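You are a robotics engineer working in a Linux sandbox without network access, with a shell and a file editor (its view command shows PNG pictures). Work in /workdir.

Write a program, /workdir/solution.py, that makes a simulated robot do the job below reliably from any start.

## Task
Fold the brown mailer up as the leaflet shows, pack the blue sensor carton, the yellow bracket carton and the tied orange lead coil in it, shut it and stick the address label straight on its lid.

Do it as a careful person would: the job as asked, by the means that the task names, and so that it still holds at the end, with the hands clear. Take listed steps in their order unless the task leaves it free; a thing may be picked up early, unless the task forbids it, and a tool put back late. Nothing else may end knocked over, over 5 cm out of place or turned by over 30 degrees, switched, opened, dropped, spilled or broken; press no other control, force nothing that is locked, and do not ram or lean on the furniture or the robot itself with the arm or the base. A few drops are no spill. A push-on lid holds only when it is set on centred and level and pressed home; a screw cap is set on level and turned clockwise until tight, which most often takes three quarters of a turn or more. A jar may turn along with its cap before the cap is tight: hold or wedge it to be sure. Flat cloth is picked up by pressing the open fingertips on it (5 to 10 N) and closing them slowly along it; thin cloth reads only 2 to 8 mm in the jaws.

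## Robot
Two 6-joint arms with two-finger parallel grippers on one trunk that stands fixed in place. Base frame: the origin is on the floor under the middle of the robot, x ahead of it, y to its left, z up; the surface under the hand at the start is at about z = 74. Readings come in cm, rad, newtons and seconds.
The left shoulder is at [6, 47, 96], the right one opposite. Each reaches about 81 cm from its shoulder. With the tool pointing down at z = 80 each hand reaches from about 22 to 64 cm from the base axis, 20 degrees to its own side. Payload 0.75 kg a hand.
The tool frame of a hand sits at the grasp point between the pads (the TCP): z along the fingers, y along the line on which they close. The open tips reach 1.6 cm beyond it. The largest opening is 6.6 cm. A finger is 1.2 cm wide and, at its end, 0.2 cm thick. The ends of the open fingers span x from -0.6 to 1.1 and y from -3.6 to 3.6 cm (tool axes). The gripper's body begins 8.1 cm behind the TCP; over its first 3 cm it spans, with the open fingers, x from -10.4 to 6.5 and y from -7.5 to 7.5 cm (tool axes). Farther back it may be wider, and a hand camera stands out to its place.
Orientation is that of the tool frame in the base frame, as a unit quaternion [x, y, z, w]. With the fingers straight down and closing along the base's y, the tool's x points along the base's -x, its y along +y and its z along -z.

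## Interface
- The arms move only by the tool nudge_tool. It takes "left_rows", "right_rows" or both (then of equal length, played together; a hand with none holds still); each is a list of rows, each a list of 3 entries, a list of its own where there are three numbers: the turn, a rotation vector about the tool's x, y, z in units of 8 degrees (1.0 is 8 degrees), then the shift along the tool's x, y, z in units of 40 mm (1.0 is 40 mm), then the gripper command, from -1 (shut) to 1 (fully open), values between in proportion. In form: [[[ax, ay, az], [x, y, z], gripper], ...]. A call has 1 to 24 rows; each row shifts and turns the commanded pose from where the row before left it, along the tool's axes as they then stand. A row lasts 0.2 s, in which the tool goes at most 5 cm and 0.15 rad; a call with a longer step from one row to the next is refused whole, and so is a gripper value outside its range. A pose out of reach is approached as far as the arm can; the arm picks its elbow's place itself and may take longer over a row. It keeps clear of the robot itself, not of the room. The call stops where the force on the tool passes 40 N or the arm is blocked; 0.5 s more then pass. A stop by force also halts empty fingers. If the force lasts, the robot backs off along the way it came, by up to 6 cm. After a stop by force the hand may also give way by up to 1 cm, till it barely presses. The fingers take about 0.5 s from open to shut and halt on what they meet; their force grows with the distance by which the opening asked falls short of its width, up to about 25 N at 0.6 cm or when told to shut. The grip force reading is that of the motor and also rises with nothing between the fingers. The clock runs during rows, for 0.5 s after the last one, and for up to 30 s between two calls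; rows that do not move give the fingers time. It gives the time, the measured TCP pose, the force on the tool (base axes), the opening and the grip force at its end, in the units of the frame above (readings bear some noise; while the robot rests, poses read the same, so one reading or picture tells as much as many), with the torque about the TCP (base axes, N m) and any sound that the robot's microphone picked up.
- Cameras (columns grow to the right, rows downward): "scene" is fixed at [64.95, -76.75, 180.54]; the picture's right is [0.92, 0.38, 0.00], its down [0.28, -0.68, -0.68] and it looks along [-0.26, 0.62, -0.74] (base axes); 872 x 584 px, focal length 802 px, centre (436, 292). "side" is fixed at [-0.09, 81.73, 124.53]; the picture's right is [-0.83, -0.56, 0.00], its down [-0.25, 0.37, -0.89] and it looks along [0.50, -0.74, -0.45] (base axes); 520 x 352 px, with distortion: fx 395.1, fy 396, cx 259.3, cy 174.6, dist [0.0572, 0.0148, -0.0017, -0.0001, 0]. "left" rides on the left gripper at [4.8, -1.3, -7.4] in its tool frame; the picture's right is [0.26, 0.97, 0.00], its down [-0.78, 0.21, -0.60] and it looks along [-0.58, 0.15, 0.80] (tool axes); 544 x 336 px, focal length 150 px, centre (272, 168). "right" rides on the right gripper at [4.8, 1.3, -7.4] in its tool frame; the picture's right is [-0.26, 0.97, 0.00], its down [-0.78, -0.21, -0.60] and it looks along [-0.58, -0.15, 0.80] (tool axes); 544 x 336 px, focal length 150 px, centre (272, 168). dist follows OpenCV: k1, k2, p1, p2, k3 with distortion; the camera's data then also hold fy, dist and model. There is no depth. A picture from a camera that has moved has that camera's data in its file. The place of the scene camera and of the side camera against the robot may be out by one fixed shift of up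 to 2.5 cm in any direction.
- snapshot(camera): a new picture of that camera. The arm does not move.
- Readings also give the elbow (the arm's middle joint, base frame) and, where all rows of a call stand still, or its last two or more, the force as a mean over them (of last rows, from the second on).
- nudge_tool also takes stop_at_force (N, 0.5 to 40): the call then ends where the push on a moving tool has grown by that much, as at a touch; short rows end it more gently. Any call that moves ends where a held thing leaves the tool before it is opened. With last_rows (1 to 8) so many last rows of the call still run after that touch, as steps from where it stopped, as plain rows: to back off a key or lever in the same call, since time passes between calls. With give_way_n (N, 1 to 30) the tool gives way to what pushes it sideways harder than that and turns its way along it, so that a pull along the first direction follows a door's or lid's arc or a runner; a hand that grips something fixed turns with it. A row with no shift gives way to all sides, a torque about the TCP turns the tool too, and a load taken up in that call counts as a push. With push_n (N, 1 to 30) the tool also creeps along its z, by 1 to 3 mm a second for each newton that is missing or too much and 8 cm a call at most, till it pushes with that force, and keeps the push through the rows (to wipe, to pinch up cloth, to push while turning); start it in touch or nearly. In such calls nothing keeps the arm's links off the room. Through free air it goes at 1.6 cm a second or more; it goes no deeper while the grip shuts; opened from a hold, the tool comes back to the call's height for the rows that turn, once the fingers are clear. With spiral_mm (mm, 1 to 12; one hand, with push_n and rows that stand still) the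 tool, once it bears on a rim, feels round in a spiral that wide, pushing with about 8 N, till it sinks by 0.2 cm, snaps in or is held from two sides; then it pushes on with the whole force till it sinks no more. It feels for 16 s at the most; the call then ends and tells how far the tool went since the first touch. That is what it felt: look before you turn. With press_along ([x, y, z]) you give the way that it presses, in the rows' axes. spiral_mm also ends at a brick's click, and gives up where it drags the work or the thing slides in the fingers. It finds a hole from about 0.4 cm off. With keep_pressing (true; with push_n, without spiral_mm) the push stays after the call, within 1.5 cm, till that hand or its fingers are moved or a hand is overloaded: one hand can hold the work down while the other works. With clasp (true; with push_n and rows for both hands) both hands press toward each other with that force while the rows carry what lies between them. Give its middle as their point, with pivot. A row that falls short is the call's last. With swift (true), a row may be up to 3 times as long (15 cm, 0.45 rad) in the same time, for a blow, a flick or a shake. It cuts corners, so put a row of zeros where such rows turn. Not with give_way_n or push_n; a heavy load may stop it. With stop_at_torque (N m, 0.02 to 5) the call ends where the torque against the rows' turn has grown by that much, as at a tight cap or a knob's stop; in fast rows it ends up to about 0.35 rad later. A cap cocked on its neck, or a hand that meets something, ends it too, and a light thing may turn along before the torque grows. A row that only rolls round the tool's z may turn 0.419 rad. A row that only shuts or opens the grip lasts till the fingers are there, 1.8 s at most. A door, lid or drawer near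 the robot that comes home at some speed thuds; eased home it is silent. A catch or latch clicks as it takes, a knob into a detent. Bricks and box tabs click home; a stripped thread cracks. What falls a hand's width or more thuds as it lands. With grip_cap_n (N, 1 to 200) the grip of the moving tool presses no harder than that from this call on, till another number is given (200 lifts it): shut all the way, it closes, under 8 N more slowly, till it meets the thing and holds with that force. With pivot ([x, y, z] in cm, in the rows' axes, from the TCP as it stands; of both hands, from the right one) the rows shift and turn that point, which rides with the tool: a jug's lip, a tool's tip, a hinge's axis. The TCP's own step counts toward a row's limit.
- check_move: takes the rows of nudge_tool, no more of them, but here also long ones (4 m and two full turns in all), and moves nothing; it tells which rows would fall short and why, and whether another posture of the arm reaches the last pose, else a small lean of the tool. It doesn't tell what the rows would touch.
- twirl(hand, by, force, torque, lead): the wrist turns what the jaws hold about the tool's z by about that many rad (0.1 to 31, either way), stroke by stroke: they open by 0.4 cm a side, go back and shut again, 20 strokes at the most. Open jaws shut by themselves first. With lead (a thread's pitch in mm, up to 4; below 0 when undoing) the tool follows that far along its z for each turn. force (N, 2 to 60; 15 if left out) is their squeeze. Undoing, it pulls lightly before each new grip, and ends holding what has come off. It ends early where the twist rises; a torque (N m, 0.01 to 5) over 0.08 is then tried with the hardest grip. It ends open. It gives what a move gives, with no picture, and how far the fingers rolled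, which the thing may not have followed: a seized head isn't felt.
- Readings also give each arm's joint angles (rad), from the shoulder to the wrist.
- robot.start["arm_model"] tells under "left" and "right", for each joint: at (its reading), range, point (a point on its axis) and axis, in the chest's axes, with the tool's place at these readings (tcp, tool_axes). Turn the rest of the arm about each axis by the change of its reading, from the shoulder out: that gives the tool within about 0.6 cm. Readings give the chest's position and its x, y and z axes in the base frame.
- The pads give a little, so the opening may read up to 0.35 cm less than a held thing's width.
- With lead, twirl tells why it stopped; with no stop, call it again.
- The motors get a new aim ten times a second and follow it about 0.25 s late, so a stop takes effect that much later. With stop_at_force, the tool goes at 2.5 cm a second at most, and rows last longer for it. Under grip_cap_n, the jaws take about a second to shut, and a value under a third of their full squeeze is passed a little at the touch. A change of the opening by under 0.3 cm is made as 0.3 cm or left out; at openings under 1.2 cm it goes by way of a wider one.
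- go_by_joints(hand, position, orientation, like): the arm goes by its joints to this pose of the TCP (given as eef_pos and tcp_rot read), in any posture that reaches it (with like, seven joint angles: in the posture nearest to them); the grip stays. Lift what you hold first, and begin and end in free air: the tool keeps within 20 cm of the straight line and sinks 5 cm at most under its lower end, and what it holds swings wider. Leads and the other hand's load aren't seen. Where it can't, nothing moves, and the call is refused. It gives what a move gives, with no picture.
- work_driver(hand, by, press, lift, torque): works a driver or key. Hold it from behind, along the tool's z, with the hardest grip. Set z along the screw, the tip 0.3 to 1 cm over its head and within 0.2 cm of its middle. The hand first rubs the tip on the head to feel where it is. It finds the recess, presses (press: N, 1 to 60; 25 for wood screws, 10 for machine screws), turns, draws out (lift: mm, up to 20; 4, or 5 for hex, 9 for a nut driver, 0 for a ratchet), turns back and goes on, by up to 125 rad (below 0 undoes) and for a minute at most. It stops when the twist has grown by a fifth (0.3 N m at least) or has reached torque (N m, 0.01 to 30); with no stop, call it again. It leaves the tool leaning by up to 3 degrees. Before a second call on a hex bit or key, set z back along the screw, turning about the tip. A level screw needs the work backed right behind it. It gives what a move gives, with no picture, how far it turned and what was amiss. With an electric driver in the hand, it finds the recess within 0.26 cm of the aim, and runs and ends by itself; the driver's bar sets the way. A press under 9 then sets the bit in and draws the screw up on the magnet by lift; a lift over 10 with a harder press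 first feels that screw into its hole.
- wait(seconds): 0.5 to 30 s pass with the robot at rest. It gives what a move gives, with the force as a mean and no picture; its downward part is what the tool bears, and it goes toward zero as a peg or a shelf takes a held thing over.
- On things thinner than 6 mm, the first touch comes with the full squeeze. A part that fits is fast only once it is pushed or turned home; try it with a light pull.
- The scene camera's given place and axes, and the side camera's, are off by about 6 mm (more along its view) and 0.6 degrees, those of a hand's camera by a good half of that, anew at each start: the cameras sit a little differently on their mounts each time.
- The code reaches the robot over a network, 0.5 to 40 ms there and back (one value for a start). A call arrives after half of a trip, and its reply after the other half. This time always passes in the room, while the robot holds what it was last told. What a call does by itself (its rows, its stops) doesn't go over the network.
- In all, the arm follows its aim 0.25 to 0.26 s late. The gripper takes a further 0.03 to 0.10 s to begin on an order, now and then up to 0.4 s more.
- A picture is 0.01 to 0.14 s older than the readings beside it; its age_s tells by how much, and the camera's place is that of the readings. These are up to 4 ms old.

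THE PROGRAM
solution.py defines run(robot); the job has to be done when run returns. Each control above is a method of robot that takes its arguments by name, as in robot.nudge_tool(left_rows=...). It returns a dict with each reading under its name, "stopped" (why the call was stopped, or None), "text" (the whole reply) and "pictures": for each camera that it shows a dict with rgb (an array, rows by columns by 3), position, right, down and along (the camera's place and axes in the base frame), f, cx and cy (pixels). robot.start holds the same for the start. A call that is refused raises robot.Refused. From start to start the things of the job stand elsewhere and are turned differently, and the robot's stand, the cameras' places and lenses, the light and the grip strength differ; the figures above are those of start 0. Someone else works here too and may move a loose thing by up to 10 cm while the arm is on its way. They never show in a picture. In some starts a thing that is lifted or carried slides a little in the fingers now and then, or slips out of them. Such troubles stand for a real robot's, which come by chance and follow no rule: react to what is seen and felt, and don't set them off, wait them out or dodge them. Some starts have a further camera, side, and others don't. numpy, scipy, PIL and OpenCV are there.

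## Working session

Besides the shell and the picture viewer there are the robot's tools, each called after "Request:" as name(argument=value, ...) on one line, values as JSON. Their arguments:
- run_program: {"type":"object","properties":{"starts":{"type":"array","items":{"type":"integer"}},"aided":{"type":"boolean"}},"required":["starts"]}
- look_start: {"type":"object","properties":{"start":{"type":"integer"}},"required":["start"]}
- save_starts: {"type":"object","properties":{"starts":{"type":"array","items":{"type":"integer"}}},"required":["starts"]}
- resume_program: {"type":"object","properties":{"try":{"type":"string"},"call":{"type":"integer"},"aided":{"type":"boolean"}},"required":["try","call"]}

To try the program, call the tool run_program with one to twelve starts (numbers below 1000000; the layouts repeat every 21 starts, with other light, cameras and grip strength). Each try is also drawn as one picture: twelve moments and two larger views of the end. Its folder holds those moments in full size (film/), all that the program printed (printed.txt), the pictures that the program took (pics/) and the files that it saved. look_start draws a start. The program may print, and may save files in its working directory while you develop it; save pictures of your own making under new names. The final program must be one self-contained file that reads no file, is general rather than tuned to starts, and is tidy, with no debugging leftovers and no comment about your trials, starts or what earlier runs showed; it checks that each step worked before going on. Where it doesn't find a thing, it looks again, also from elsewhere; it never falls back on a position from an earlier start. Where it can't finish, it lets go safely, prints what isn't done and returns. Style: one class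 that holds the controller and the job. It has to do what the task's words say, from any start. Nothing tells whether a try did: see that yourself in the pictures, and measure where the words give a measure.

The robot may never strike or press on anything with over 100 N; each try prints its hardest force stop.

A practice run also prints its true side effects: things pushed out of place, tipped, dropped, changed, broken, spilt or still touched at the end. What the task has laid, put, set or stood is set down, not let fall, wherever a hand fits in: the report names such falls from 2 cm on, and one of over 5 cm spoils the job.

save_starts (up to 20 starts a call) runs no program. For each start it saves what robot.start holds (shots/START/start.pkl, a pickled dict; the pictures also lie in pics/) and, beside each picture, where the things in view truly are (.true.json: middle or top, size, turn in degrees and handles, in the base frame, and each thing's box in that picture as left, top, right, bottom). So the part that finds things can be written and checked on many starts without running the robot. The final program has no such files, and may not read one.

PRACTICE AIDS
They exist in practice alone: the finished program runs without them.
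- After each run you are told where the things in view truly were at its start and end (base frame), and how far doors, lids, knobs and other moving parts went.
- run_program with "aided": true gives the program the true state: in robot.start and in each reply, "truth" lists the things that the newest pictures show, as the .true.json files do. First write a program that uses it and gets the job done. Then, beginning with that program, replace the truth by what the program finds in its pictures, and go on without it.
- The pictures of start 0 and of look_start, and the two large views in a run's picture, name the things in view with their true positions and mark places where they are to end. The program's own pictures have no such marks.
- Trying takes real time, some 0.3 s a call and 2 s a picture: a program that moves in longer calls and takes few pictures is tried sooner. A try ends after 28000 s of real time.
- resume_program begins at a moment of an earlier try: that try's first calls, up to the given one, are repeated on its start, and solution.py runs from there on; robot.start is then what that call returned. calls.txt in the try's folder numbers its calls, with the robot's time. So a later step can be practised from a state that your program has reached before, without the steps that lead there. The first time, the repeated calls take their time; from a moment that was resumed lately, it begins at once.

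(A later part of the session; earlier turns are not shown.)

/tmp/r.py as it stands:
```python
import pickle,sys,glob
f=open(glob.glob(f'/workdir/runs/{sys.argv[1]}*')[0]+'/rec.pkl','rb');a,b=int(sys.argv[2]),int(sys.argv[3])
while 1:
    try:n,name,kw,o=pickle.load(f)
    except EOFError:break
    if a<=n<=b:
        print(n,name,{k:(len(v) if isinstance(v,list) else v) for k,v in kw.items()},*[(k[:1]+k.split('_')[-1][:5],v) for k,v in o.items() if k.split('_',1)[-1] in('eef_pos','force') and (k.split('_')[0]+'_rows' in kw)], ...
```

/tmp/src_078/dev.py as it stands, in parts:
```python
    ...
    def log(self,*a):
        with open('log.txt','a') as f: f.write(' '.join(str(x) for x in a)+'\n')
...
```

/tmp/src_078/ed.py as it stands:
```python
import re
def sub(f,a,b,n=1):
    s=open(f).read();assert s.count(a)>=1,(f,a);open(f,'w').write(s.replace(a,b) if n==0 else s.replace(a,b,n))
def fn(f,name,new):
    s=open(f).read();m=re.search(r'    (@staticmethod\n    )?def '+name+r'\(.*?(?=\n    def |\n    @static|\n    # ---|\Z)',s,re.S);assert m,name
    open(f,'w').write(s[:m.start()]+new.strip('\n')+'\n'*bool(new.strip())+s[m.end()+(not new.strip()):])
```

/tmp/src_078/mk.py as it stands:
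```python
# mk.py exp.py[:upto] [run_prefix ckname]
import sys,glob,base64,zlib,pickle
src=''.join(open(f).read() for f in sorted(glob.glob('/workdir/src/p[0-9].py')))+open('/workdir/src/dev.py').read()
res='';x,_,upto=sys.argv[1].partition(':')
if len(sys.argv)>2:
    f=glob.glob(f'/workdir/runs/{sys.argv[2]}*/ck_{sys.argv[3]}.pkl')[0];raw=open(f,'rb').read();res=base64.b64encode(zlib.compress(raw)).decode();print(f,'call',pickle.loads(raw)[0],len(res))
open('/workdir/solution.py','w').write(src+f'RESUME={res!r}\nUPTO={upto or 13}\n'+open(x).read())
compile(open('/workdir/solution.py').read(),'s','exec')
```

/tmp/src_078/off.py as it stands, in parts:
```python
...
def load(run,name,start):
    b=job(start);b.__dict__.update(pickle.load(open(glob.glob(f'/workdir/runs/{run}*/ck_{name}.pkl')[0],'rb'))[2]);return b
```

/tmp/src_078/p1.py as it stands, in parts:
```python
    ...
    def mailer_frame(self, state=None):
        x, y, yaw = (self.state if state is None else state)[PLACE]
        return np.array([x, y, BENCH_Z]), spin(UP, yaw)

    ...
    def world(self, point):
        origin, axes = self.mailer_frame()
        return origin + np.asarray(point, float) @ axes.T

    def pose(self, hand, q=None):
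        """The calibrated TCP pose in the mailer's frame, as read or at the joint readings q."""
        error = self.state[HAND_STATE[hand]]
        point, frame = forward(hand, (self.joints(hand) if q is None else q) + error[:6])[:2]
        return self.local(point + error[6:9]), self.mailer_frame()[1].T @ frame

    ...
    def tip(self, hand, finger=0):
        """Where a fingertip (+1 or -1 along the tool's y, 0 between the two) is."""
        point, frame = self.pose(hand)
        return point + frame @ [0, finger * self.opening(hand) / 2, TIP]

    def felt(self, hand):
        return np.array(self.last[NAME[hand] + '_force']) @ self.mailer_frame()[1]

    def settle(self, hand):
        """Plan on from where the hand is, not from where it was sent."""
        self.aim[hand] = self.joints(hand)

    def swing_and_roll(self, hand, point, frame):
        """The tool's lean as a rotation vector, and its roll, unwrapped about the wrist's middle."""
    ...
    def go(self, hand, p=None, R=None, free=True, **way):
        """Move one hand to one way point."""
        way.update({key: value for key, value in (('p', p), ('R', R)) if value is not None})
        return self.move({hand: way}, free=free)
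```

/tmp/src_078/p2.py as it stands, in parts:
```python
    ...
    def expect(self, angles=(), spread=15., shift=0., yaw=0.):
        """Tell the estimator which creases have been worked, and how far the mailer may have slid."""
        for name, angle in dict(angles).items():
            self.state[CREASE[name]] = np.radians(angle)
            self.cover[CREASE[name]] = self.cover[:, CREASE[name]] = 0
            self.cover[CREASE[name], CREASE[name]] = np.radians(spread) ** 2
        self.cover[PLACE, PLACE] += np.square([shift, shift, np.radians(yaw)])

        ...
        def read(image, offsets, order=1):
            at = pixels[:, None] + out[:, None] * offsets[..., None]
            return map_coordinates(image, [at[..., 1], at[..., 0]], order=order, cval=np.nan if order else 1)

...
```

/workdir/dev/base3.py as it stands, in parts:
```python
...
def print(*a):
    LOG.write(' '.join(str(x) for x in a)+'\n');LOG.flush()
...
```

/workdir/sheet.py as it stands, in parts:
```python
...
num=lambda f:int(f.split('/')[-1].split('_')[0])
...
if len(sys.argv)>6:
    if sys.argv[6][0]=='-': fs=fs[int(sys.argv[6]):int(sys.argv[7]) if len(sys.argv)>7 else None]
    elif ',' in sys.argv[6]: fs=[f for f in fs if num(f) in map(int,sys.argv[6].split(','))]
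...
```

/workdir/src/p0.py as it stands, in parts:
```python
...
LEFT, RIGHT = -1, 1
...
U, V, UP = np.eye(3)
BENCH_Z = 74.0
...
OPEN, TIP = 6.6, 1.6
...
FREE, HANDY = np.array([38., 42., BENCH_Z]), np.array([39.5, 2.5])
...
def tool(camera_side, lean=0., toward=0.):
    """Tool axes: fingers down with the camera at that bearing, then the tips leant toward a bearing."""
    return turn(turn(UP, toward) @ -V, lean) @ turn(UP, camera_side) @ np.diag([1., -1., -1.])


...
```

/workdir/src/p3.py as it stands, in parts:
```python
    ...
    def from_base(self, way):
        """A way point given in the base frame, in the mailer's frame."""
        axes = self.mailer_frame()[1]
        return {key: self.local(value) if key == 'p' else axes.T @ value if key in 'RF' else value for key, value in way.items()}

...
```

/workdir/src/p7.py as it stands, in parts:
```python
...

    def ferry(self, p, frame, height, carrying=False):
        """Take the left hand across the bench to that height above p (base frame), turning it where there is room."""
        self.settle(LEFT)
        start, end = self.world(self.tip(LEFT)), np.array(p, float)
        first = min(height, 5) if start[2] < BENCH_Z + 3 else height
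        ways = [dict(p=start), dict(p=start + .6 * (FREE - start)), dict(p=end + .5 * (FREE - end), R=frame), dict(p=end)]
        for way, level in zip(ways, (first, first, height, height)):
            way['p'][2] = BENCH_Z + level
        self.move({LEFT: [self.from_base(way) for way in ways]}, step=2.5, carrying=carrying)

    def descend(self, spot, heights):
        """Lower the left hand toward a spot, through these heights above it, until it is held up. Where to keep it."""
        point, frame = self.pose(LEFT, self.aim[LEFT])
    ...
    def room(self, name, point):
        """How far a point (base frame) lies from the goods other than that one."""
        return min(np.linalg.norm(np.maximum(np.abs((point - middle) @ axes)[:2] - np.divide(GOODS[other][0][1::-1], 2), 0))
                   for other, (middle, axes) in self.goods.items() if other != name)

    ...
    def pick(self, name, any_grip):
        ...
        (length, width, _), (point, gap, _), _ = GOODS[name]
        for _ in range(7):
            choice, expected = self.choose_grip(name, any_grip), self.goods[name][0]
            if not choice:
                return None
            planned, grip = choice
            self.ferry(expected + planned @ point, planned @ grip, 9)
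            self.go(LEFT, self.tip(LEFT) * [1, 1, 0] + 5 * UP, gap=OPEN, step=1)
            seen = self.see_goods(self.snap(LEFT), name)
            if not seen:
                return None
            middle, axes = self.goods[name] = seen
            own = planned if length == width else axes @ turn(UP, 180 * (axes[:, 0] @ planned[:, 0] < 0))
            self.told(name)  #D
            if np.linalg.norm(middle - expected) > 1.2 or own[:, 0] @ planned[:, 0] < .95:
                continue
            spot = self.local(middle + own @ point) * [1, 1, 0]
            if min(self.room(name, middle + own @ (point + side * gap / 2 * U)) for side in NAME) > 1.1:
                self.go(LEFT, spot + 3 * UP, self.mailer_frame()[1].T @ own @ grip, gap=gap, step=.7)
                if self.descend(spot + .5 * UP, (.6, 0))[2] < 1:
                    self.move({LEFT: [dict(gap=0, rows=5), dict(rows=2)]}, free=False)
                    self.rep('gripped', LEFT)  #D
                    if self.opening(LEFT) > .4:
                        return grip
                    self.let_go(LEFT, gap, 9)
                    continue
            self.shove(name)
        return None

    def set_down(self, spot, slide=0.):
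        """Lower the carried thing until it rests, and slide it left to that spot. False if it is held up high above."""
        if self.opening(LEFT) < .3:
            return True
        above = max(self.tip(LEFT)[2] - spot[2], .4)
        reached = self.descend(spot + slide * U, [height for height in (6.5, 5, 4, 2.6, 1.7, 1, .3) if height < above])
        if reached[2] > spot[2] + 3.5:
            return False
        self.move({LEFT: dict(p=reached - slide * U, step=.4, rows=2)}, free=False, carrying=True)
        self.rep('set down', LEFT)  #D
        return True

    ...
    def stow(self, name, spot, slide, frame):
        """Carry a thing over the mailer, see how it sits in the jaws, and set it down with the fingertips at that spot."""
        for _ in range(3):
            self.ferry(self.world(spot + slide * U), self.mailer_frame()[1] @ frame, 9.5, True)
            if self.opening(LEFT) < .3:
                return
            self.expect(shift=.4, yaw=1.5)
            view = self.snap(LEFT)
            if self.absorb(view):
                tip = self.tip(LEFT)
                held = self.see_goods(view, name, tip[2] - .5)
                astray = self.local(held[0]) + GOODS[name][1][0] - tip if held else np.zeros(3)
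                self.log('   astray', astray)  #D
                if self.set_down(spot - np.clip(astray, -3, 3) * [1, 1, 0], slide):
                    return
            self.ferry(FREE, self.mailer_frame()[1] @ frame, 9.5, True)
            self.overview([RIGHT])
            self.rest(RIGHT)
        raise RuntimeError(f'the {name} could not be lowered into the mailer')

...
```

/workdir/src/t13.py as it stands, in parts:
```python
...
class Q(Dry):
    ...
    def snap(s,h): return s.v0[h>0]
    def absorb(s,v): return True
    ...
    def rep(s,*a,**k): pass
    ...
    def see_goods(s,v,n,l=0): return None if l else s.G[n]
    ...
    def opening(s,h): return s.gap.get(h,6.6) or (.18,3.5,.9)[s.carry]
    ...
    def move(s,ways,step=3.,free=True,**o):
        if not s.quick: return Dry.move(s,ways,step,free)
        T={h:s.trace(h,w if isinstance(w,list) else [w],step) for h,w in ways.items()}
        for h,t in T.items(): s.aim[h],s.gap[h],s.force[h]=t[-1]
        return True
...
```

```bash
cd /workdir; ./L 190 080_start32 | sed -n '23,56p;165,192p;222,250p'; ./L 190 080_start31 | sed -n '50,74p'; grep -E '!!!|BAD' runs/080_start3/log.txt | cut -c1-200; cat runs/080_start32/printed.txt | tail -5
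```

```text
## 1 move the goods aside
 goods 29 pic 15 yellow [43.4 43.1] [0.09] err [-0.7 0.2] 0 z 74.9 tilt 0 loc [ 13.4 -32.4]
 31 t=40 lower l tip [ 14.9 -32.7 1.1] err [-0.2 0.1 -0. ] F [-0. 1. 2.] gap 6.59 0.0
 32 t=41 lower l tip [ 14.9 -32.7 0.5] err [-0.2 0.1 -0. ] F [0. 0. 1.] gap 6.59 0.0
 33 t=44 gripped l tip [ 15. -32.7 0.5] err [-0.1 0.1 -0. ] F [-2. -1. 0.] gap 3.49 32.7
!!! stopped in row 4 (left hand): the held thing left the tool
 #35 pic16 TRUE [39.1, 7.8] 148.0 
 goods 35 pic 16 yellow [43.4 43.1] [0.09] err [ 0.1 -0.3] -4 z 74.9 tilt 0 loc [ 14.3 -32.4]
 goods 38 pic 17 yellow [42.6 43.6] [0.1] err [-0.7 0.2] 0 z 74.9 tilt 0 loc [ 14.3 -32.4]
 goods 41 pic 18 orange [37.6 30.2] [0.11] err [-0.7 0.2] -46 z 74.8 tilt 0 loc [ 11.6 -18.3]
 43 t=56 lower l tip [ 10.7 -19.2 1. ] err [ 0.2 -0.1 -0.1] F [ 3. -1. 1.] gap 3.25 0.0
 44 t=56 lower l tip [ 10.6 -19.2 0.4] err [ 0.1 -0.1 -0.1] F [ 3. -0. 1.] gap 3.25 0.1
 45 t=58 gripped l tip [ 10.6 -19.1 0.4] err [ 0.1 -0. -0.1] F [1. 0. 0.] gap 1.19 32.8
 48 t=67 lower l tip [ 27.5 -30.6 3.2] err [0. 0. 0.1] F [-1. -0. 1.] gap 1.12 32.7
 49 t=68 lower l tip [ 27.5 -30.6 2.4] err [0. 0. 0.2] F [ 1. -1. 2.] gap 1.12 33.7
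 50 t=69 lower l tip [ 27.3 -30.6 1.7] err [-0.2 0. 0.2] F [ 0. -1. 1.] gap 1.12 33.1
 51 t=70 lower l tip [ 27.4 -30.7 1.1] err [-0.2 -0.1 0.3] F [0. 0. 8.] gap 1.12 33.3
 52 t=71 set down l tip [ 27.4 -30.8 1. ] err [-0.2 -0.2 0.5] F [ 2. -2. 15.] gap 1.12 33.1
 #53 pic19 TRUE [39.1, 7.8] 148.0 
 goods 53 pic 19 orange [37.6 30.2] [0.11] err [ 3.8 -18.1] -35 z 75.2 tilt 8 loc [ 25. -31.6]
 goods 56 pic 20 orange [33.2 48.3] [0.07] err [-0.5 0. ] -37 z 74.8 tilt 0 loc [ 25.1 -31.6]
 goods 60 pic 21 yellow [42.6 43.6] [0.05] err [-0.7 0.2] 0 z 74.9 tilt 0 loc [ 14.3 -32.4]
 62 t=87 lower l tip [ 16. -32.6 1. ] err [ 0.2 0.2 -0.1] F [3. 1. 2.] gap 6.59 0.1
 63 t=88 lower l tip [ 15.9 -32.6 0.4] err [ 0.2 0.1 -0.1] F [3. 2. 2.] gap 6.59 0.0
 64 t=90 gripped l tip [ 15.8 -32.8 0.5] err [ 0. 0. -0.] F [ 0. 1. -0.] gap 3.49 32.6
 67 t=100 lower l tip [ 10.3 -40.8 2.7] err [ 0.2 0.1 -0.4] F [3. 2. 1.] gap 3.49 31.8
 68 t=101 lower l tip [ 10.3 -40.9 1.9] err [ 0.2 0. -0.3] F [2. 1. 1.] gap 3.49 32.8
 69 t=102 lower l tip [ 10.3 -40.9 1.2] err [ 0.2 0.1 -0.3] F [ 0. -1. 1.] gap 3.49 32.9
 70 t=102 lower l tip [ 10.4 -40.7 0.5] err [ 0.3 0.2 -0.3] F [4. 1. 1.] gap 3.49 32.9
 71 t=103 set down l tip [ 10.3 -40.9 0.3] err [ 0.2 0.1 -0.2] F [4. 2. 5.] gap 3.49 33.1
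 #72 pic22 TRUE [39.1, 7.8] 148.0 
 goods 72 pic 22 yellow [42.6 43.6] [0.05] err [-9.4 -5.6] 50 z 74.9 tilt 1 loc [ 9.9 -41.9]
 goods 75 pic 23 yellow [51.6 49.5] [0.06] err [-0.5 0.2] 2 z 74.9 tilt 0 loc [ 9.9 -42. ]
== ck s2 75 t=107
 351 t=600 lower l tip [0.5 0.9 4.1] err [-0.4 0.1 -0.7] F [-0. 0. 1.] gap 3.49 32.4
 352 t=601 lower l tip [0.5 0.8 2.6] err [-0.5 0. -0.8] F [-1. -1. 1.] gap 3.49 32.5
 353 t=602 lower l tip [0.6 0.8 1.9] err [-0.4 0.1 -0.6] F [-5. -3. 1.] gap 3.49 33.0
 354 t=603 lower l tip [0.9 0.7 1.6] err [-0.2 0.1 -0.2] F [ 4. 2. -1.] gap 3.49 32.7
 355 t=604 lower l tip [0.8 0.6 1. ] err [-0.1 -0. -0.1] F [-3. -3. 9.] gap 3.49 32.9
 356 t=605 set down l tip [-0.2 0.7 1. ] err [0.4 0. 0.2] F [6. 3. 2.] gap 3.49 32.7
 #357 pic75 TRUE [40.1, 4.2] -89.0 front=89 back=89 bearL=90 outerL=90 innerL=99 fearR=90 bearR=90 outerR=90 ridgeR=80 innerR=99
 goods 357 pic 75 yellow [51.6 49.5] [0.09] err [ 9.9 46.1] 70 z 75.2 tilt 1 loc [0.2 1.6]
 goods 360 pic 76 yellow [41.7 4. ] [0.13] err [0.1 0.2] -1 z 75.2 tilt 0 loc [-0.2 1.5]
 goods 364 pic 77 orange [33.4 48.3] [0.06] err [-0.3 -0. ] -37 z 74.8 tilt 0 loc [-44.8 -5.5]
 366 t=620 lower l tip [-43.6 -7.5 1.2] err [-0. 0.1 0.1] F [1. 0. 2.] gap 3.18 0.0
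 367 t=620 lower l tip [-43.5 -7.5 0.5] err [0. 0. 0.] F [-0. 0. 2.] gap 3.18 0.0
 368 t=623 gripped l tip [-43.6 -7.5 0.6] err [-0. 0. 0.1] F [0. 0. 0.] gap 1.22 30.9
 look pic78 l ok 107 0.75 [ 40.2 4.4 -89.3] err [ 0.1 0.1 -0.3] front=90(89) back=89(89) fearL=90 bearL=90 outerL=90 ridgeL=80 innerL=99 fearR=90(90) bearR=90(90) outerR=90(90) ridgeR=80(80)
 astray [0. 0. 0.]
 372 t=632 lower l tip [ 2.4 -1.1 6.2] err [-0.5 -0. -1.1] F [1. 0. 2.] gap 1.22 30.6
 373 t=633 lower l tip [ 2.4 -1.1 4.6] err [-0.6 0.1 -1.2] F [1. 1. 1.] gap 1.22 30.7
 374 t=634 lower l tip [ 2.5 -1.4 3.7] err [-0.6 -0. -1.1] F [0. 0. 3.] gap 1.22 30.7
 375 t=634 lower l tip [ 2.9 -1.3 2.6] err [-0.3 -0. -0.8] F [-5. -3. 4.] gap 1.22 29.8
 376 t=635 lower l tip [ 3.3 -1.3 2.5] err [0.2 0. 0. ] F [ 2. -1. 11.] gap 1.22 30.8
 377 t=636 lower l tip [ 3.2 -1.3 2.5] err [0.5 0. 0.7] F [7. 1. 8.] gap 1.22 30.5
 378 t=637 set down l tip [ 2.6 -1.2 2.6] err [0. 0.1 0.2] F [4. 2. 5.] gap 1.22 30.5
 #379 pic79 TRUE [40.1, 4.3] -89.0 front=89 back=89 fearL=90 innerL=99 fearR=90 bearR=90 outerR=90 ridgeR=80 innerR=99
 goods 379 pic 79 orange [33.4 48.3] [] err [-5.4 48.8] -86 z 76.9 tilt 2 loc [ 4.9 -1.4]
 goods 385 pic 81 orange [38. -1.5] [0.44] err [-0.8 -1.3] -85 z 76.0 tilt 22 loc [ 4.6 -1.4]
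shoved orange lead coil [38. -1.53 74.85] [37.99 -0.19 74.85]
== ck s10 395 t=673
## 10 crease the tuck
## 12 stick the label on
 label [ 42.51 -31.84 81.95] -34.7 0.02
 444 label found [[[42.8, -32.4, 81.5], -125.0, 0, [81.5, 81.6]]] F [-3. 3. 0.] gap 6.59 err [ 0. -0.2 -0.1]
 label [ 42.25 -31.61 81.82] -34.7 0.03
 449 label pinched [[[42.8, -32.4, 81.5], -125.0, 0, [81.5, 81.6]]] F [1. 0. 1.] gap 0.01 err [-0. 0.1 0.1]
 look pic101 l ok 365 0.50 [ 39.4 5.4 -94.2] err [-0. 0.5 -0.2] front=90 back=89(91) lid=93(91) tuck=89(88) fearL=89(90) bearL=89(90) outerL=90(90) ridgeL=80(81) innerL=99(99) wingL=90(89) f
== ck label 452 t=788
 look pic102 l ok 302 0.25 [ 39.4 5.4 -94.4] err [ 0. 0.5 -0.4] front=90(89) back=89(91) lid=88(91) tuck=89(88) fearL=89 bearL=89 outerL=90 ridgeL=80(81) innerL=99 wingL=90 fearR=90(90) bear
 label [40.53 2.76 83.4 ] -4.2 0.04
 456 label hover [[[40.6, 2.4, 83.6], -95.0, 30, [81.7, 85.6]]] F [ 4. -1. 2.] gap 0.01 err [-0.1 0.1 -0.2]
arm [-0.33 -6.66 3.42] 7.480598740814157 [-0. -0.11 -0.23]
 457 label touch [[[40.6, 2.4, 83.6], -95.0, 30, [81.7, 85.6]]] F [ 4. -1. 2.] gap 0.01 err [-0.1 0.2 0. ]
 458 label laid [[[40.6, 2.4, 83.6], -95.0, 30, [81.7, 85.6]]] F [6. 0. 2.] gap 0.01 err [-0. 0.2 -0. ]
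 462 label pressed [[[40.6, 2.4, 83.6], -95.0, 30, [81.7, 85.6]]] F [3. 1. 1.] gap 0.01 err [-0.1 0.2 -0. ]
== ck pressed 462 t=812
 463 label opened [[[40.6, 2.4, 83.6], -95.0, 30, [81.7, 85.6]]] F [-4. 0. -3.] gap 2.53 err [ 0. 0.1 -0.4]
!!! None [('right hand out of reach, approached as far as the arm can', "row 13 (row 13: the arm would meet the robot's body; short by 0.3 cm and 0.0 rad)")]
 look pic103 l ok 228 0.25 [ 39.5 5.3 -94.1] err [-0. 0.6 -0.1] front=90 back=89(91) lid=88(92) tuck=89 fearL=89 bearL=89(90) outerL=90(90) ridgeL=80(81) innerL=99(99) wingL=90(89) fearR=90(
 label [39.77 3.11 79.85] -6.4 0.0
 480 label end [[[39.7, 2.5, 79.9], -95.0, 2, [79.7, 80.1]]] F [-1. 1. 0.] gap 6.37 err [ 0. -0.1 0.3]
== ck s13 480 t=858
DONE
end t=868 calls 486
## 2 lay the blank square
 look pic22 l ok 195 0.25 [40.2 5.3 85.3] err [-0.2 0.1 -0.7] 
 look pic22 r ok 203 0.25 [40.2 5.3 85.4] err [-0.2 0.1 -0.6] 
 75 t=108 dragged l tip [13. -4.2 0.1] err [ 0.7 -0.3 -0. ] F [ 4. 7. 12.] gap 0.0 24.2
 75 t=108 dragged r tip [-8.3 12.5 0. ] err [ 0.1 0.5 -0. ] F [ 1. -3. 2.] gap 0.0 25.1
 look pic24 l ok 178 0.25 [37.1 5.9 31.1] err [-0.1 -0.1 0.1] 
 look pic24 r ok 192 0.25 [36.9 5.9 30.7] err [-0.3 -0.1 -0.3] 
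!!! stopped in row 15 (left hand): the force on the tool passed its limit at 40 N (the readings are from after the stop)
 88 t=125 dragged l tip [18.5 15.7 -0.2] err [0. 0. 0.] F [ 3. -6. 0.] gap 0.0 0.1
 88 t=125 dragged r tip [-9.4 -3.4 0. ] err [0. 0. 0.] F [-1. 2. 2.] gap 0.0 23.0
 look pic26 l ok 164 0.25 [30.3 6.1 20.3] err [-0.1 -0.1 0.3] 
 look pic26 r ok 165 0.25 [30.3 6.2 20.1] err [-0.1 0. 0.1] 
 101 t=144 dragged l tip [18.4 1.7 0. ] err [ 0.9 0.9 -0.1] F [-2. 10. 13.] gap 0.0 23.1
 101 t=144 dragged r tip [-5. -3.8 -0. ] err [ 0.3 -0.7 -0. ] F [-3. -7. 9.] gap 0.0 25.6
 look pic28 l ok 205 0.25 [ 34.3 5.2 -28.6] err [-0.5 0.1 -0.6] 
 look pic28 r ok 212 0.25 [ 34.6 5.2 -28.2] err [-0.2 0.1 -0.2] 
 114 t=161 dragged l tip [-2.5 16.8 0. ] err [-0.3 0.6 -0.1] F [-8. -0. 13.] gap 0.0 25.5
 114 t=161 dragged r tip [ -5.8 -12.1 -0. ] err [ 0.2 -0.3 -0. ] F [ 2. -4. 5.] gap 0.0 25.2
 look pic30 l ok 217 0.25 [ 32.2 8.3 -82.4] err [-0. 0. -0.4] 
 look pic30 r ok 214 0.25 [ 32.2 8.3 -82.2] err [ 0. -0. -0.2] 
 127 t=176 dragged l tip [-19. 5. 0.1] err [-0.3 0.2 0. ] F [ 0. -7. 11.] gap 0.0 25.8
 127 t=176 dragged r tip [18.2 0.2 0. ] err [0.2 0.3 0. ] F [-1. 6. 8.] gap 0.0 25.6
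 look pic32 l ok 211 0.25 [ 32.1 9.1 -88.8] err [-0.1 0. 0.2] 
 look pic32 r ok 216 0.25 [ 32.1 9.1 -88.9] err [-0.1 0. 0.1] 
== ck s3 131 t=180
!!! None [('right hand out of reach, approached as far as the arm can', "row 22 (row 22: the arm would meet the robot's body; short by 0.4 cm and 0.0 rad)")]
 look pic27 l BAD 35 1.75 [ 25.3  12.1 -23.9] err [ -4.    3.1 -38.9] 
 look pic102 l BAD 262 0.50 [ 41.3   4.2 -88.9] err [ 0.4 -0.2 -0.9] front=89(89) back=89 lid=91(91) tuck=89(88) fearL=89 bearL=89 outerL=90 ridgeL=80(81) innerL=99 wingL=90(89) fearR=90(90) bearR=90 
```

```bash
cd /workdir; python3 sheet.py 080_start32 left 3 0.9 - 76 82; grep -h -A12 '"orange lead coil"' shots/0/pics/000_scene.true.json | head -40; ./L 190 080_start32 | sed -n '139,165p'
```

```text
## 9 pack the goods
 goods 321 pic 69 blue s [56.2 40. ] [0.07] err [-0.5 0.3] -1 z 74.9 tilt 0 loc [-36.1 17.5]
 323 t=561 lower l tip [-36.5 17.1 1.1] err [-0.1 -0. -0. ] F [-2. -4. 1.] gap 6.38 0.0
 324 t=562 lower l tip [-36.5 17. 0.5] err [-0.1 -0.1 -0. ] F [0. 0. 2.] gap 6.38 0.0
 325 t=564 gripped l tip [-36.5 17.1 0.5] err [-0.1 0.1 -0. ] F [-0. -5. 1.] gap 3.49 32.7
 look pic70 l ok 89 0.50 [ 40.1 3.1 -89.2] err [ 0.1 0.4 -0.2] front=90(89) back=89(89) fearL=90(90) bearL=90(90) outerL=90(90) ridgeL=80(80) innerL=99(99) fearR=90 bearR=90 outerR=90 ridgeR
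 astray [ 0.08 -0.1 0.4 ]
 328 t=570 lower l tip [-4.1 0.9 7.1] err [-0.3 0.1 -0.5] F [-5. -4. 0.] gap 3.49 32.6
 329 t=571 lower l tip [-4.1 0.8 5.5] err [-0.4 0.1 -0.6] F [1. 0. 1.] gap 3.49 32.6
 330 t=572 lower l tip [-4. 0.7 4.5] err [-0.3 0. -0.6] F [1. 1. 0.] gap 3.49 33.1
 331 t=573 lower l tip [-4. 0.8 3.1] err [-0.4 0.2 -0.6] F [ 0. -1. 0.] gap 3.49 33.4
 332 t=574 lower l tip [-4. 0.7 2.2] err [-0.4 0.1 -0.6] F [-0. 1. 0.] gap 3.49 33.2
 333 t=574 lower l tip [-3.9 0.6 1.5] err [-0.3 -0. -0.6] F [-6. -3. 1.] gap 3.49 33.3
 334 t=575 lower l tip [-3.8 0.6 1.4] err [-0.1 -0. -0.1] F [-6. -4. 7.] gap 3.49 33.0
 335 t=576 set down l tip [-4.5 0.7 1.3] err [ 0.4 -0. 0.2] F [7. 3. 1.] gap 3.49 33.1
 #336 pic71 TRUE [40.1, 3.3] -89.0 front=89 back=89 fearL=90 bearL=90 outerL=90 ridgeL=80 innerL=99 innerR=99
 goods 336 pic 71 blue s [56.2 40. ] [0.09] err [15.5 32.8] 60 z 75.6 tilt 12 loc [-4.1 0.7]
 goods 339 pic 72 blue s [40.7 8. ] [0.16] err [-0. 0.4] 0 z 75.2 tilt 0 loc [-4.5 0.7]
 goods 342 pic 73 yellow [51.6 49.5] [0.07] err [-0.5 0.2] 0 z 74.9 tilt 0 loc [-46.1 12.7]
 344 t=589 lower l tip [-45.3 12. 1.3] err [0. 0.1 0.2] F [-1. -3. 1.] gap 6.59 0.0
 345 t=590 lower l tip [-45.2 11.8 0.5] err [0.2 0. 0. ] F [0. 2. 1.] gap 6.59 0.0
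 346 t=592 gripped l tip [-45.5 11.8 0.5] err [-0.1 -0. 0. ] F [-0. -4. 1.] gap 3.49 32.5
 look pic74 l ok 91 0.75 [ 40.1 3.6 -88.9] err [0. 0.2 0.1] front=90(89) back=89(89) fearL=90 bearL=90 outerL=90 ridgeL=80(80) innerL=99 fearR=90(90) bearR=90 outerR=90(90) ridgeR=80(80) inn
 astray [ 0.18 -0.16 0.4 ]
 349 t=598 lower l tip [0.4 1. 6.6] err [-0.3 0. -0.7] F [ 1. 0. -0.] gap 3.49 32.5
 350 t=600 lower l tip [0.5 0.8 4.9] err [-0.3 -0. -0.9] F [-1. -0. 0.] gap 3.49 32.7
 351 t=600 lower l tip [0.5 0.9 4.1] err [-0.4 0.1 -0.7] F [-0. 0. 1.] gap 3.49 32.4Traceback (most recent call last):
  File "/workdir/sheet.py", line 25, in <module>
    cv2.imwrite('/workdir/v/s.png',np.vstack([np.hstack(ims[i:i+cols]) for i in range(0,len(ims),cols)]))
                                   ~~~~~~~~~^^^^^^^^^^^^^^^^^^^^^^^^^^^^^^^^^^^^^^^^^^^^^^^^^^^^^^^^^^^^
    return _nx.concatenate(arrs, 0, dtype=dtype, casting=casting)
           ~~~~~~~~~~~~~~~^^^^^^^^^^^^^^^^^^^^^^^^^^^^^^^^^^^^^^^
ValueError: need at least one array to concatenate
```

View /workdir/v/s.png

```text
The path /workdir/v/s.png does not exist. Please provide a valid path.
```

```bash
cd /workdir; ls runs/080_start32/pics | tail -50 | tr '\n' ' '; ls runs/080_start32/fit | tail -20 | tr '\n' ' '
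```

```text
422_left.json 422_left.png 425_left.json 425_left.png 428_left.json 428_left.png 441_left.json 441_left.png 442_right.json 442_right.png 448_scene.json 448_scene.png 455_scene.json 455_scene.png 459_right.json 459_right.png 463_scene.json 463_scene.png 464_left.json 464_left.png 465_right.json 465_right.png 468_left.json 468_left.png 472_scene.json 472_scene.png 475_scene.json 475_scene.png 478_left.json 478_left.png 479_right.json 479_right.png 480_scene.json 480_scene.png 481_left.json 481_left.png 482_right.json 482_right.png 487_left.json 487_left.png 489_right.json 489_right.png 492_right.json 492_right.png 497_left.json 497_left.png 502_left.json 502_left.png 527_left.json 527_left.png 044.jpg 049.jpg 053.jpg 054.jpg 061.jpg 062.jpg 068.jpg 070.jpg 074.jpg 078.jpg 082.jpg 083.jpg 086.jpg 090.jpg 093.jpg 094.jpg 098.jpg 101.jpg 102.jpg 103.jpg 
```

```bash
cd /workdir; python3 - <<'E'
s=open('sheet.py').read()
s=s.replace("    if sys.argv[6][0]=='-':","    if sys.argv[6][0]=='p':\n        al=sorted([f for f in glob.glob(d+'/pics/*.png') if num(f)>0],key=num);a,b=map(int,sys.argv[6][1:].split('-'));fs=[f for f in al[a-1:b] if f in fs]\n    elif sys.argv[6][0]=='-':")
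open('sheet.py','w').write(s)
E
python3 sheet.py 080_start32 left 3 0.95 - p76-82
```

```text
/workdir/runs/080_start32 7
```

View /workdir/v/s.png

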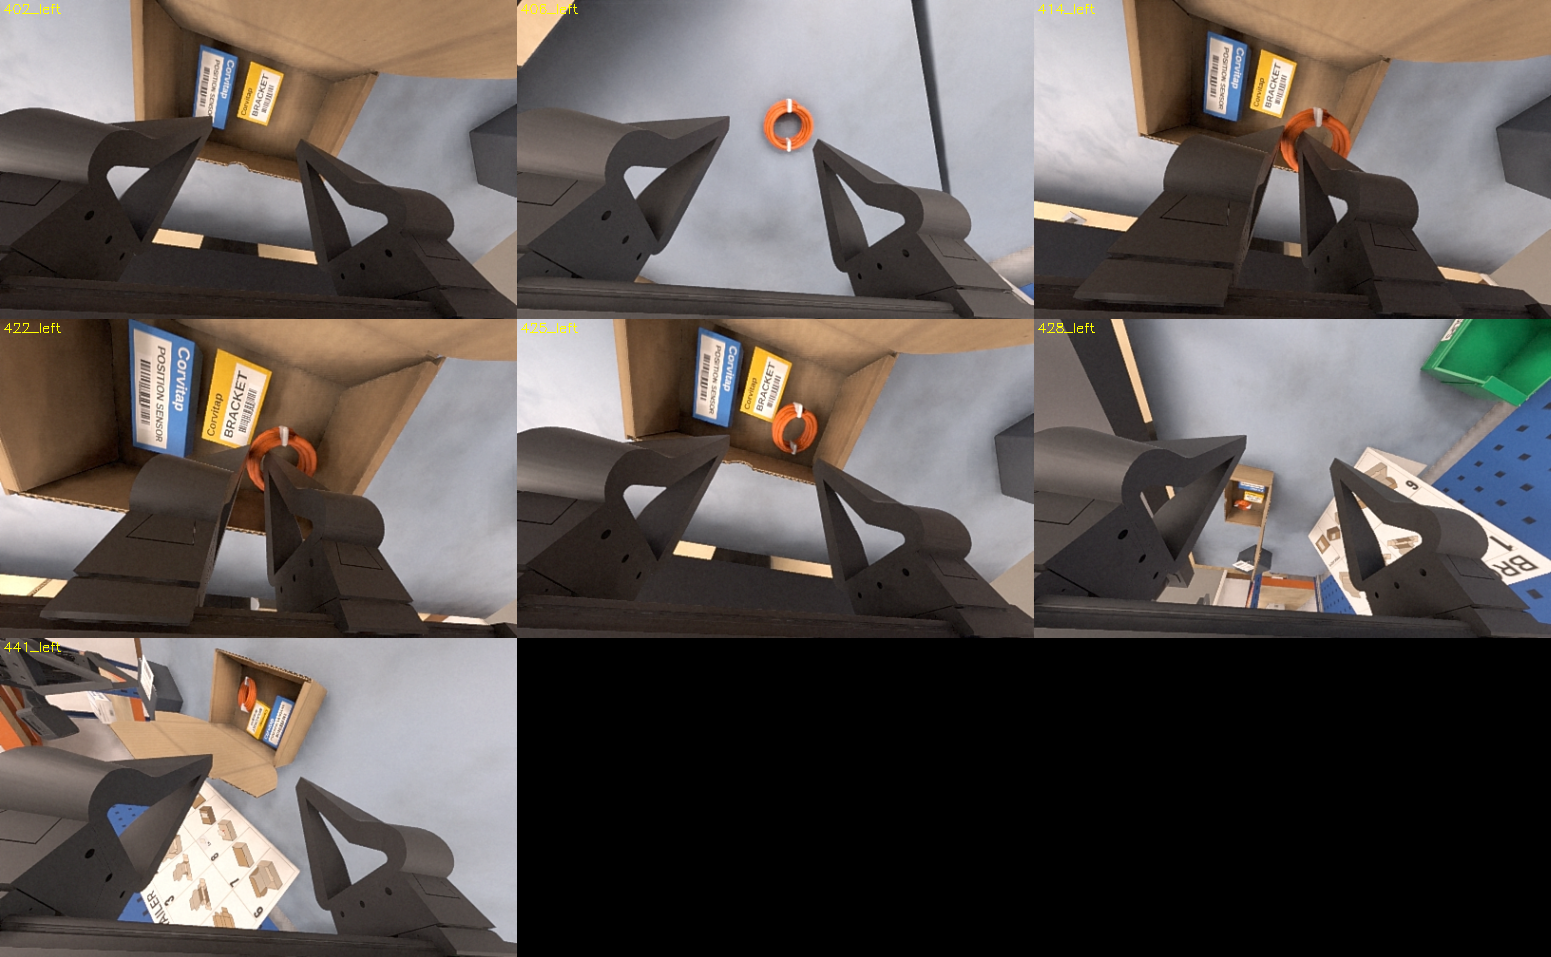

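```bash
cd /workdir; python3 /tmp/r.py 080_start31 78 91 | cut -c1-330; python3 - <<'E'
import pickle,glob,numpy as np
np.set_printoptions(precision=2,suppress=True,linewidth=200)
f=open(glob.glob('/workdir/runs/080_start31*')[0]+'/rec.pkl','rb')
while 1:
    n,name,kw,o=pickle.load(f)
    if n==88:
        for a,b in zip(kw['left_rows'],kw['right_rows']): print(np.array(a[0])*8,np.array(a[1])*4,'|',np.array(b[0])*8,np.array(b[1])*4)
        print(o['text'][:1200]);break
E
```

```text
78 snapshot {'camera': 'left'} None []
79 snapshot {'camera': 'right'} None []
80 nudge_tool {'left_rows': 5, 'right_rows': 5} ('lpos', [28.69, 30.26, 84.2]) ('lforce', [0.3, 0.4, 1.0]) ('rpos', [39.27, -2.3, 83.91]) ('rforce', [-4.6, -5.0, 0.7]) None []
81 nudge_tool {'left_rows': 5} ('lpos', [28.95, 30.44, 77.01]) ('lforce', [0.9, -0.4, 1.4]) None []
82 nudge_tool {'left_rows': 3} ('lpos', [28.68, 30.44, 75.97]) ('lforce', [-4.8, 4.1, 13.2]) None []
83 nudge_tool {'left_rows': 2} ('lpos', [28.71, 30.42, 75.97]) ('lforce', [-1.3, 2.7, 8.6]) None []
84 nudge_tool {'right_rows': 5} ('rpos', [39.57, -2.35, 76.9]) ('rforce', [0.8, -0.4, 1.1]) None []
85 nudge_tool {'right_rows': 3} ('rpos', [39.49, -2.49, 76.07]) ('rforce', [-2.8, -3.2, 6.2]) None []
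86 nudge_tool {'right_rows': 1} ('rpos', [39.51, -2.49, 76.06]) ('rforce', [-7.3, -9.2, 12.4]) None []
87 nudge_tool {'right_rows': 2} ('rpos', [39.51, -2.49, 76.06]) ('rforce', [-3.3, -2.6, 8.2]) None []
88 nudge_tool {'left_rows': 17, 'right_rows': 17} ('lpos', [45.07, 29.27, 75.8]) ('lforce', [5.8, -3.4, 0.2]) ('rpos', [30.74, -2.28, 76.05]) ('rforce', [-2.1, 1.6, 2.3]) stopped in row 15 (left hand): the force on the tool passed its limit at 40 N (the reading []
89 nudge_tool {'left_rows': 6, 'right_rows': 6} ('lpos', [45.03, 30.33, 84.82]) ('lforce', [-0.3, -0.6, -2.2]) ('rpos', [31.49, -3.24, 84.79]) ('rforce', [-0.3, 0.7, -2.0]) None []
90 nudge_tool {'left_rows': 5, 'right_rows': 5} ('lpos', [34.37, 29.24, 89.68]) ('lforce', [2.9, -0.8, -0.2]) ('rpos', [34.82, -11.68, 89.32]) ('rforce', [2.9, 2.1, -1.9]) None []
91 snapshot {'camera': 'left'} None []
[ 0.26 -0.92 -1.61] [-1.87  0.03 -0.13] | [-0.46 -0.81  1.89] [-3.15 -1.15 -0.61]
[-0.01  0.06  0.56] [-1.53  0.41 -0.06] | [ 0.95  1.36 -2.29] [4.02 1.03 0.27]
[ 0.07 -0.    0.03] [-1.47  0.21 -0.06] | [ 0.04 -0.03  0.05] [ 0.79 -0.28  0.02]
[0.07 0.   0.03] [-1.47  0.21 -0.05] | [ 0.04 -0.03  0.05] [ 0.79 -0.28  0.02]
[0.07 0.01 0.03] [-1.46  0.22 -0.05] | [ 0.04 -0.03  0.05] [ 0.79 -0.28  0.02]
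[0.11 0.01 0.26] [-1.41 -0.35  0.02] | [-0.13 -0.07 -0.26] [1.06 0.17 0.04]
[0.07 0.06 0.04] [-1.45 -0.18  0.01] | [ 0.04 -0.02  0.03] [ 0.83 -0.06  0.05]
[0.07 0.06 0.04] [-1.45 -0.18  0.01] | [ 0.04 -0.02  0.03] [ 0.83 -0.06  0.05]
[0.07 0.06 0.05] [-1.45 -0.18  0.01] | [ 0.04 -0.02  0.03] [ 0.83 -0.06  0.05]
[ 0.09  0.15 -0.52] [-1.22 -0.8   0.11] | [-0.19 -0.11 -0.16] [0.91 0.34 0.04]
[0.06 0.09 0.06] [-1.32 -0.58  0.08] | [0.   0.04 0.06] [0.83 0.18 0.07]
[0.06 0.09 0.06] [-1.32 -0.58  0.08] | [ 0.04 -0.01  0.01] [0.81 0.17 0.08]
[0.04 0.18 0.64] [-1.12 -0.98  0.15] | [ 0.04 -0.01  0.01] [0.81 0.17 0.08]
[0.06 0.26 0.43] [-0.92 -1.22  0.19] | [-0.24 -0.12 -0.04] [0.62 0.63 0.28]
[0.05 0.11 0.08] [-1.11 -0.91  0.14] | [ 0.16  0.08 -0.01] [0.76 0.34 0.1 ]
[0.04 0.12 0.09] [-1.11 -0.91  0.14] | [ 0.03  0.01 -0.01] [0.74 0.39 0.1 ]
[0.04 0.12 0.1 ] [-1.11 -0.91  0.14] | [ 0.03  0.01 -0.01] [0.74 0.39 0.1 ]
time: 125.0
left_eef_pos: [45.07, 29.27, 75.8]
left_tcp_rot: [-0.022, 0.997, -0.068, -0.036]
left_force: [5.8, -3.4, 0.2]
left_ft_torque: [0.1, 0.14, 0.01]
left_finger_gap: 0.0
left_finger_force: 0.1
left_joint angles: [0.356, 0.618, 0.0, 1.752, 0.213, 0.803, 0.248]
left_elbow: [26.81, 39.29, 116.99]
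right_eef_pos: [30.74, -2.28, 76.05]
right_tcp_rot: [0.045, 0.997, 0.064, -0.027]
right_force: [-2.1, 1.6, 2.3]
right_ft_torque: [-0.06, 0.01, -0.02]
right_finger_gap: 0.0
right_finger_force: 23.0
right_joint angles: [1.023, 0.766, 0.0, 1.433, 0.143, 0.86, 1.025]
right_elbow: [19.11, -25.6, 113.5]
left joints allow a turn about the tool's z of: [3.316, -2.793]
right joints allow a turn about the tool's z of: [1.92, -4.014]
chest position: [-0.01, -0.02, 96.01]
chest axes: [[1.0, -0.0001, 0.0001], [0.0001, 1.0, 0.0], [-0.0001, 0.0, 1.0]]
stops so far: 1, the hardest at 40 N
stopped in row 15 (left hand): the force on the tool passed its limit at 40 N (the readings are from after the stop); the commanded pose is now the measured one
```

```bash
cd /workdir/src; cp -r /workdir/src /tmp/src_080; cat > /tmp/e1.py <<'EOF'
exec(open('/workdir/src/ed.py').read())
fn('p7.py','ferry','''
    def ferry(self, p, frame, height, carrying=False):
        """Take the left hand across the bench to that height above p (base frame), turning it where there is room."""
        self.settle(LEFT)
        start, end = self.world(self.tip(LEFT)), np.array(p, float)
        upright = self.mailer_frame()[1] @ tool(np.degrees(self.swing_and_roll(LEFT, *self.pose(LEFT))[3]))
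        first = min(height, 5) if start[2] < BENCH_Z + 3 else height
        ways = [dict(p=start), dict(p=start + .6 * (FREE - start), R=upright), dict(p=end + .5 * (FREE - end), R=frame), dict(p=end)]
        for way, level in zip(ways, (first, first, height, height)):
            way['p'][2] = BENCH_Z + level
        self.move({LEFT: [self.from_base(way) for way in ways]}, step=2.5, carrying=carrying)
''')
fn('p7.py','descend','''
    def descend(self, points):
        """Lower the left hand through these points, making up for its lag, until it is held up. How high it stays."""
        point, frame = self.pose(LEFT, self.aim[LEFT])
        correction, miss = np.zeros(3), point + TIP * frame[:, 2] - self.tip(LEFT)
        for point in points:
            correction = np.maximum(correction + .7 * miss, [-1.2, -1.2, 0])
            free = self.move({LEFT: dict(p=point + correction, step=.7, rows=2)}, free=False, carrying=True)
            before, miss = miss, point - self.tip(LEFT)
            self.rep('lower', LEFT)  #D
            if not free or miss[2] < max(min(before[2], 0) - .45, -1.1):
                self.go(LEFT, point + correction - (miss[2] + .1) * UP, free=False)
                break
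        return self.tip(LEFT)[2] - points[-1][2]
''')
sub('p7.py',"if self.descend(spot + .5 * UP, (.6, 0))[2] < 1:","if self.descend([spot + 1.1 * UP, spot + .5 * UP]) < .8:")
fn('p7.py','set_down','''
    def set_down(self, spot, slide=0.):
        """Lower the carried thing to a spot; just above it, it goes that far left. How high it is held up."""
        above = self.tip(LEFT)[2] - spot[2]
        ways = [(slide, 0, up) for up in (6.5, 5, 4, 2.6, 1.6, .6) if up < above] + [(0, 0, .6)] * 2 * (slide > 0)
        return self.descend(spot + np.array(ways + [.1 * UP])) if self.opening(LEFT) > .3 else 0
''')
sub('p7.py','''        seen = self.see_goods(self.snap(LEFT), name)
        if seen:
            self.goods[name] = seen
            self.told''','''        view = self.snap(LEFT)
        if np.abs(tip[:2]).max() < 9:
            self.expect(shift=.5, yaw=1.5)
            self.absorb(view)
        seen = self.see_goods(view, name)
        if seen:
            self.goods[name] = seen
            self.told''')
sub('p7.py','''                if self.set_down(spot - np.clip(astray, -3, 3) * [1, 1, 0], slide):
                    return
''','''                goal = spot - np.clip(astray, -3, 3) * [1, 1, 0]
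                short = self.set_down(goal, slide)
                if 1.1 < short < 3.5:
                    self.go(LEFT, goal + [slide + .8, 0, short + .8], step=.5)
                    short = self.set_down(goal + .8 * U, slide)
                if short < 3.5:
                    return
''')
EOF
python3 /tmp/e1.py; python3 mk.py xj.py; python3 t13.py "range(21)" 2>&1 | cut -c1-200
```

```text
0 21.0 62 o[42 48] drag drag drag b[40  8] y[41  3] o[38 -2] (55, 0)
1 19.5 64 b[41 48] o[55 48] y[48 56] drag b[40  8] y[41  3] o[38 -2] (55, 15)
2 17.5 64 y[38 49] b[41 59] o[33 66] drag b[40  8] y[41  3] o[38 -2] (37, 0)
3 21.5 63 b[44 48] y[33 48] o[47 58] drag drag b[40  8] y[41  3] o[38 -2] (43, 8)
4 19.5 66 o[42 48] b[33 54] y[49 56] drag drag b[40  8] y[41  3] o[38 -2] (31, 15)
5 26.5 72 y[44 48] o[33 48] drag drag b[40  8] y[41  3] o[38 -2] (55, 15)
6 19.0 68 o[36 48] b[43 56] y[33 60] drag b[40  8] y[41  3] o[38 -2] (43, 15)
7 22.5 68 b[45 48] y[35 48] o[47 58] drag b[40  8] y[41  3] o[38 -2] (55, 0)
8 27.5 72 b[36 48] y[40 57] o[45 48] drag drag drag b[40  8] y[41  3] o[38 -2] (55, 8)
9 21.5 64 o[33 48] y[44 48] b[39 57] drag b[40  8] y[41  3] o[38 -2] (55, 0)
10 20.0 66 y[42 48] o[33 54] drag drag drag b[40  8] y[41  3] o[38 -2] (28, -8)
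11 22.0 73 y[35 48] o[44 52] drag drag b[40  8] y[41  3] o[38 -2] (55, 0)
12 27.0 76 b[35 48] y[46 52] o[37 59] drag b[40  8] y[41  3] o[38 -2] (55, 8)
13 17.5 63 y[35 48] b[43 55] drag b[40  8] y[41  3] o[38 -2] (55, -8)
14 18.4 68 o[41 48] y[44 58] drag b[40  8] y[41  3] o[38 -2] (55, 15)
15 18.5 59 b[33 48] y[55 48] drag b[40  8] y[41  3] o[38 -2] (46, 0)
16 21.5 71 o[40 48] y[33 57] b[42 62] drag drag b[40  8] y[41  3] o[38 -2] (55, 0)
17 22.5 67 y[45 48] o[34 48] drag b[40  8] y[41  3] o[38 -2] (55, 8)
18 20.0 67 o[44 48] y[33 48] b[38 57] drag drag b[40  8] y[41  3] o[38 -2] (55, -8)
19 28.0 73 b[40 48] y[43 59] o[34 55] drag drag drag b[40  8] y[41  3] o[38 -2] (55, 0)
20 22.8 66 b[36 48] y[46 48] drag b[40  8] y[41  3] o[38 -2] (34, 8)
```

```bash
cd /workdir; python3 - <<'E'
import glob,re,numpy as np
R=[]
for f in glob.glob('runs/07[89]*/log.txt')+glob.glob('runs/080*/log.txt'):
    for l in open(f):
        m=re.search(r'lower l tip \[(.*?)\] err \[(.*?)\] F \[(.*?)\] gap (\S+) (\S+)',l)
        if m: R.append([*map(float,m[1].split()),*map(float,m[2].split()),*map(float,m[3].split()),float(m[4]),float(m[5])])
R=np.array(R);print(len(R))
hi=R[R[:,2]>2.9];print('high',len(hi),'Fz',np.percentile(hi[:,8],[0,5,50,95,99,100]),'errz',np.percentile(hi[:,5],[0,5,50,95,100]))
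print(hi[hi[:,8]>3])
op=R[R[:,10]<5];print('open',len(op),'Fz',np.percentile(op[:,8],[0,5,50,95,99,100]),'errz',np.percentile(op[:,5],[0,5,50,95,100]))
print(op[op[:,8]>4])
E
```

```text
508
high 196 Fz [-4.   -3.    1.    2.   21.45 35.  ] errz [-1.2 -0.8 -0.2  0.3  3.1]
[[ -3.5    0.9    6.4    0.4    0.3    1.3   -4.    -4.    21.     3.47
   32.6 ]
 [ -3.1    1.2    6.4    0.7    0.5    2.8  -12.   -11.    35.     3.47
   32.6 ]
 [  0.9    1.2    6.4    0.1    0.6    1.6   -6.    -6.    20.     3.49
   32.7 ]
 [  1.5    1.7    6.4    0.6    1.     3.1   -5.    -5.    30.     3.49
   32.6 ]]
open 102 Fz [0. 1. 2. 2. 3. 3.] errz [-0.4 -0.2  0.   0.2  0.2]
[]
```

```bash
cd /workdir/src; cat > /tmp/e1.py <<'EOF'
exec(open('/workdir/src/ed.py').read())
fn('p7.py','descend','''
    def descend(self, points):
        """Lower the left hand through these points, making up for its lag, until it is held up. How high it stays."""
        point, frame = self.pose(LEFT, self.aim[LEFT])
        correction, miss = np.zeros(3), point + TIP * frame[:, 2] - self.tip(LEFT)
        for point in points:
            correction = np.clip(correction + .7 * miss, [-1.2, -1.2, -.3], 1.2)
            free = self.move({LEFT: dict(p=point + correction, step=.7, rows=2)}, free=False, carrying=True)
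            miss = point - self.tip(LEFT)
            self.rep('lower', LEFT)  #D
            if not free or miss[2] < -1.2 or self.felt(LEFT)[2] > 6:
                self.go(LEFT, point + correction + max(-miss[2], .3) * UP, free=False)
                break
        return self.tip(LEFT)[2] - points[-1][2]
''')
EOF
python3 /tmp/e1.py; python3 mk.py xj.py; python3 t13.py "range(3)" 2>&1 | cut -c1-200
```

```text
0 21.0 62 o[43 48] drag drag drag b[40  8] y[41  3] o[38 -2] (55, 0)
1 19.5 64 b[41 48] o[55 48] y[48 56] drag b[40  8] y[41  3] o[38 -2] (55, 15)
2 17.5 64 y[38 49] b[41 59] o[33 66] drag b[40  8] y[41  3] o[38 -2] (37, 0)
```

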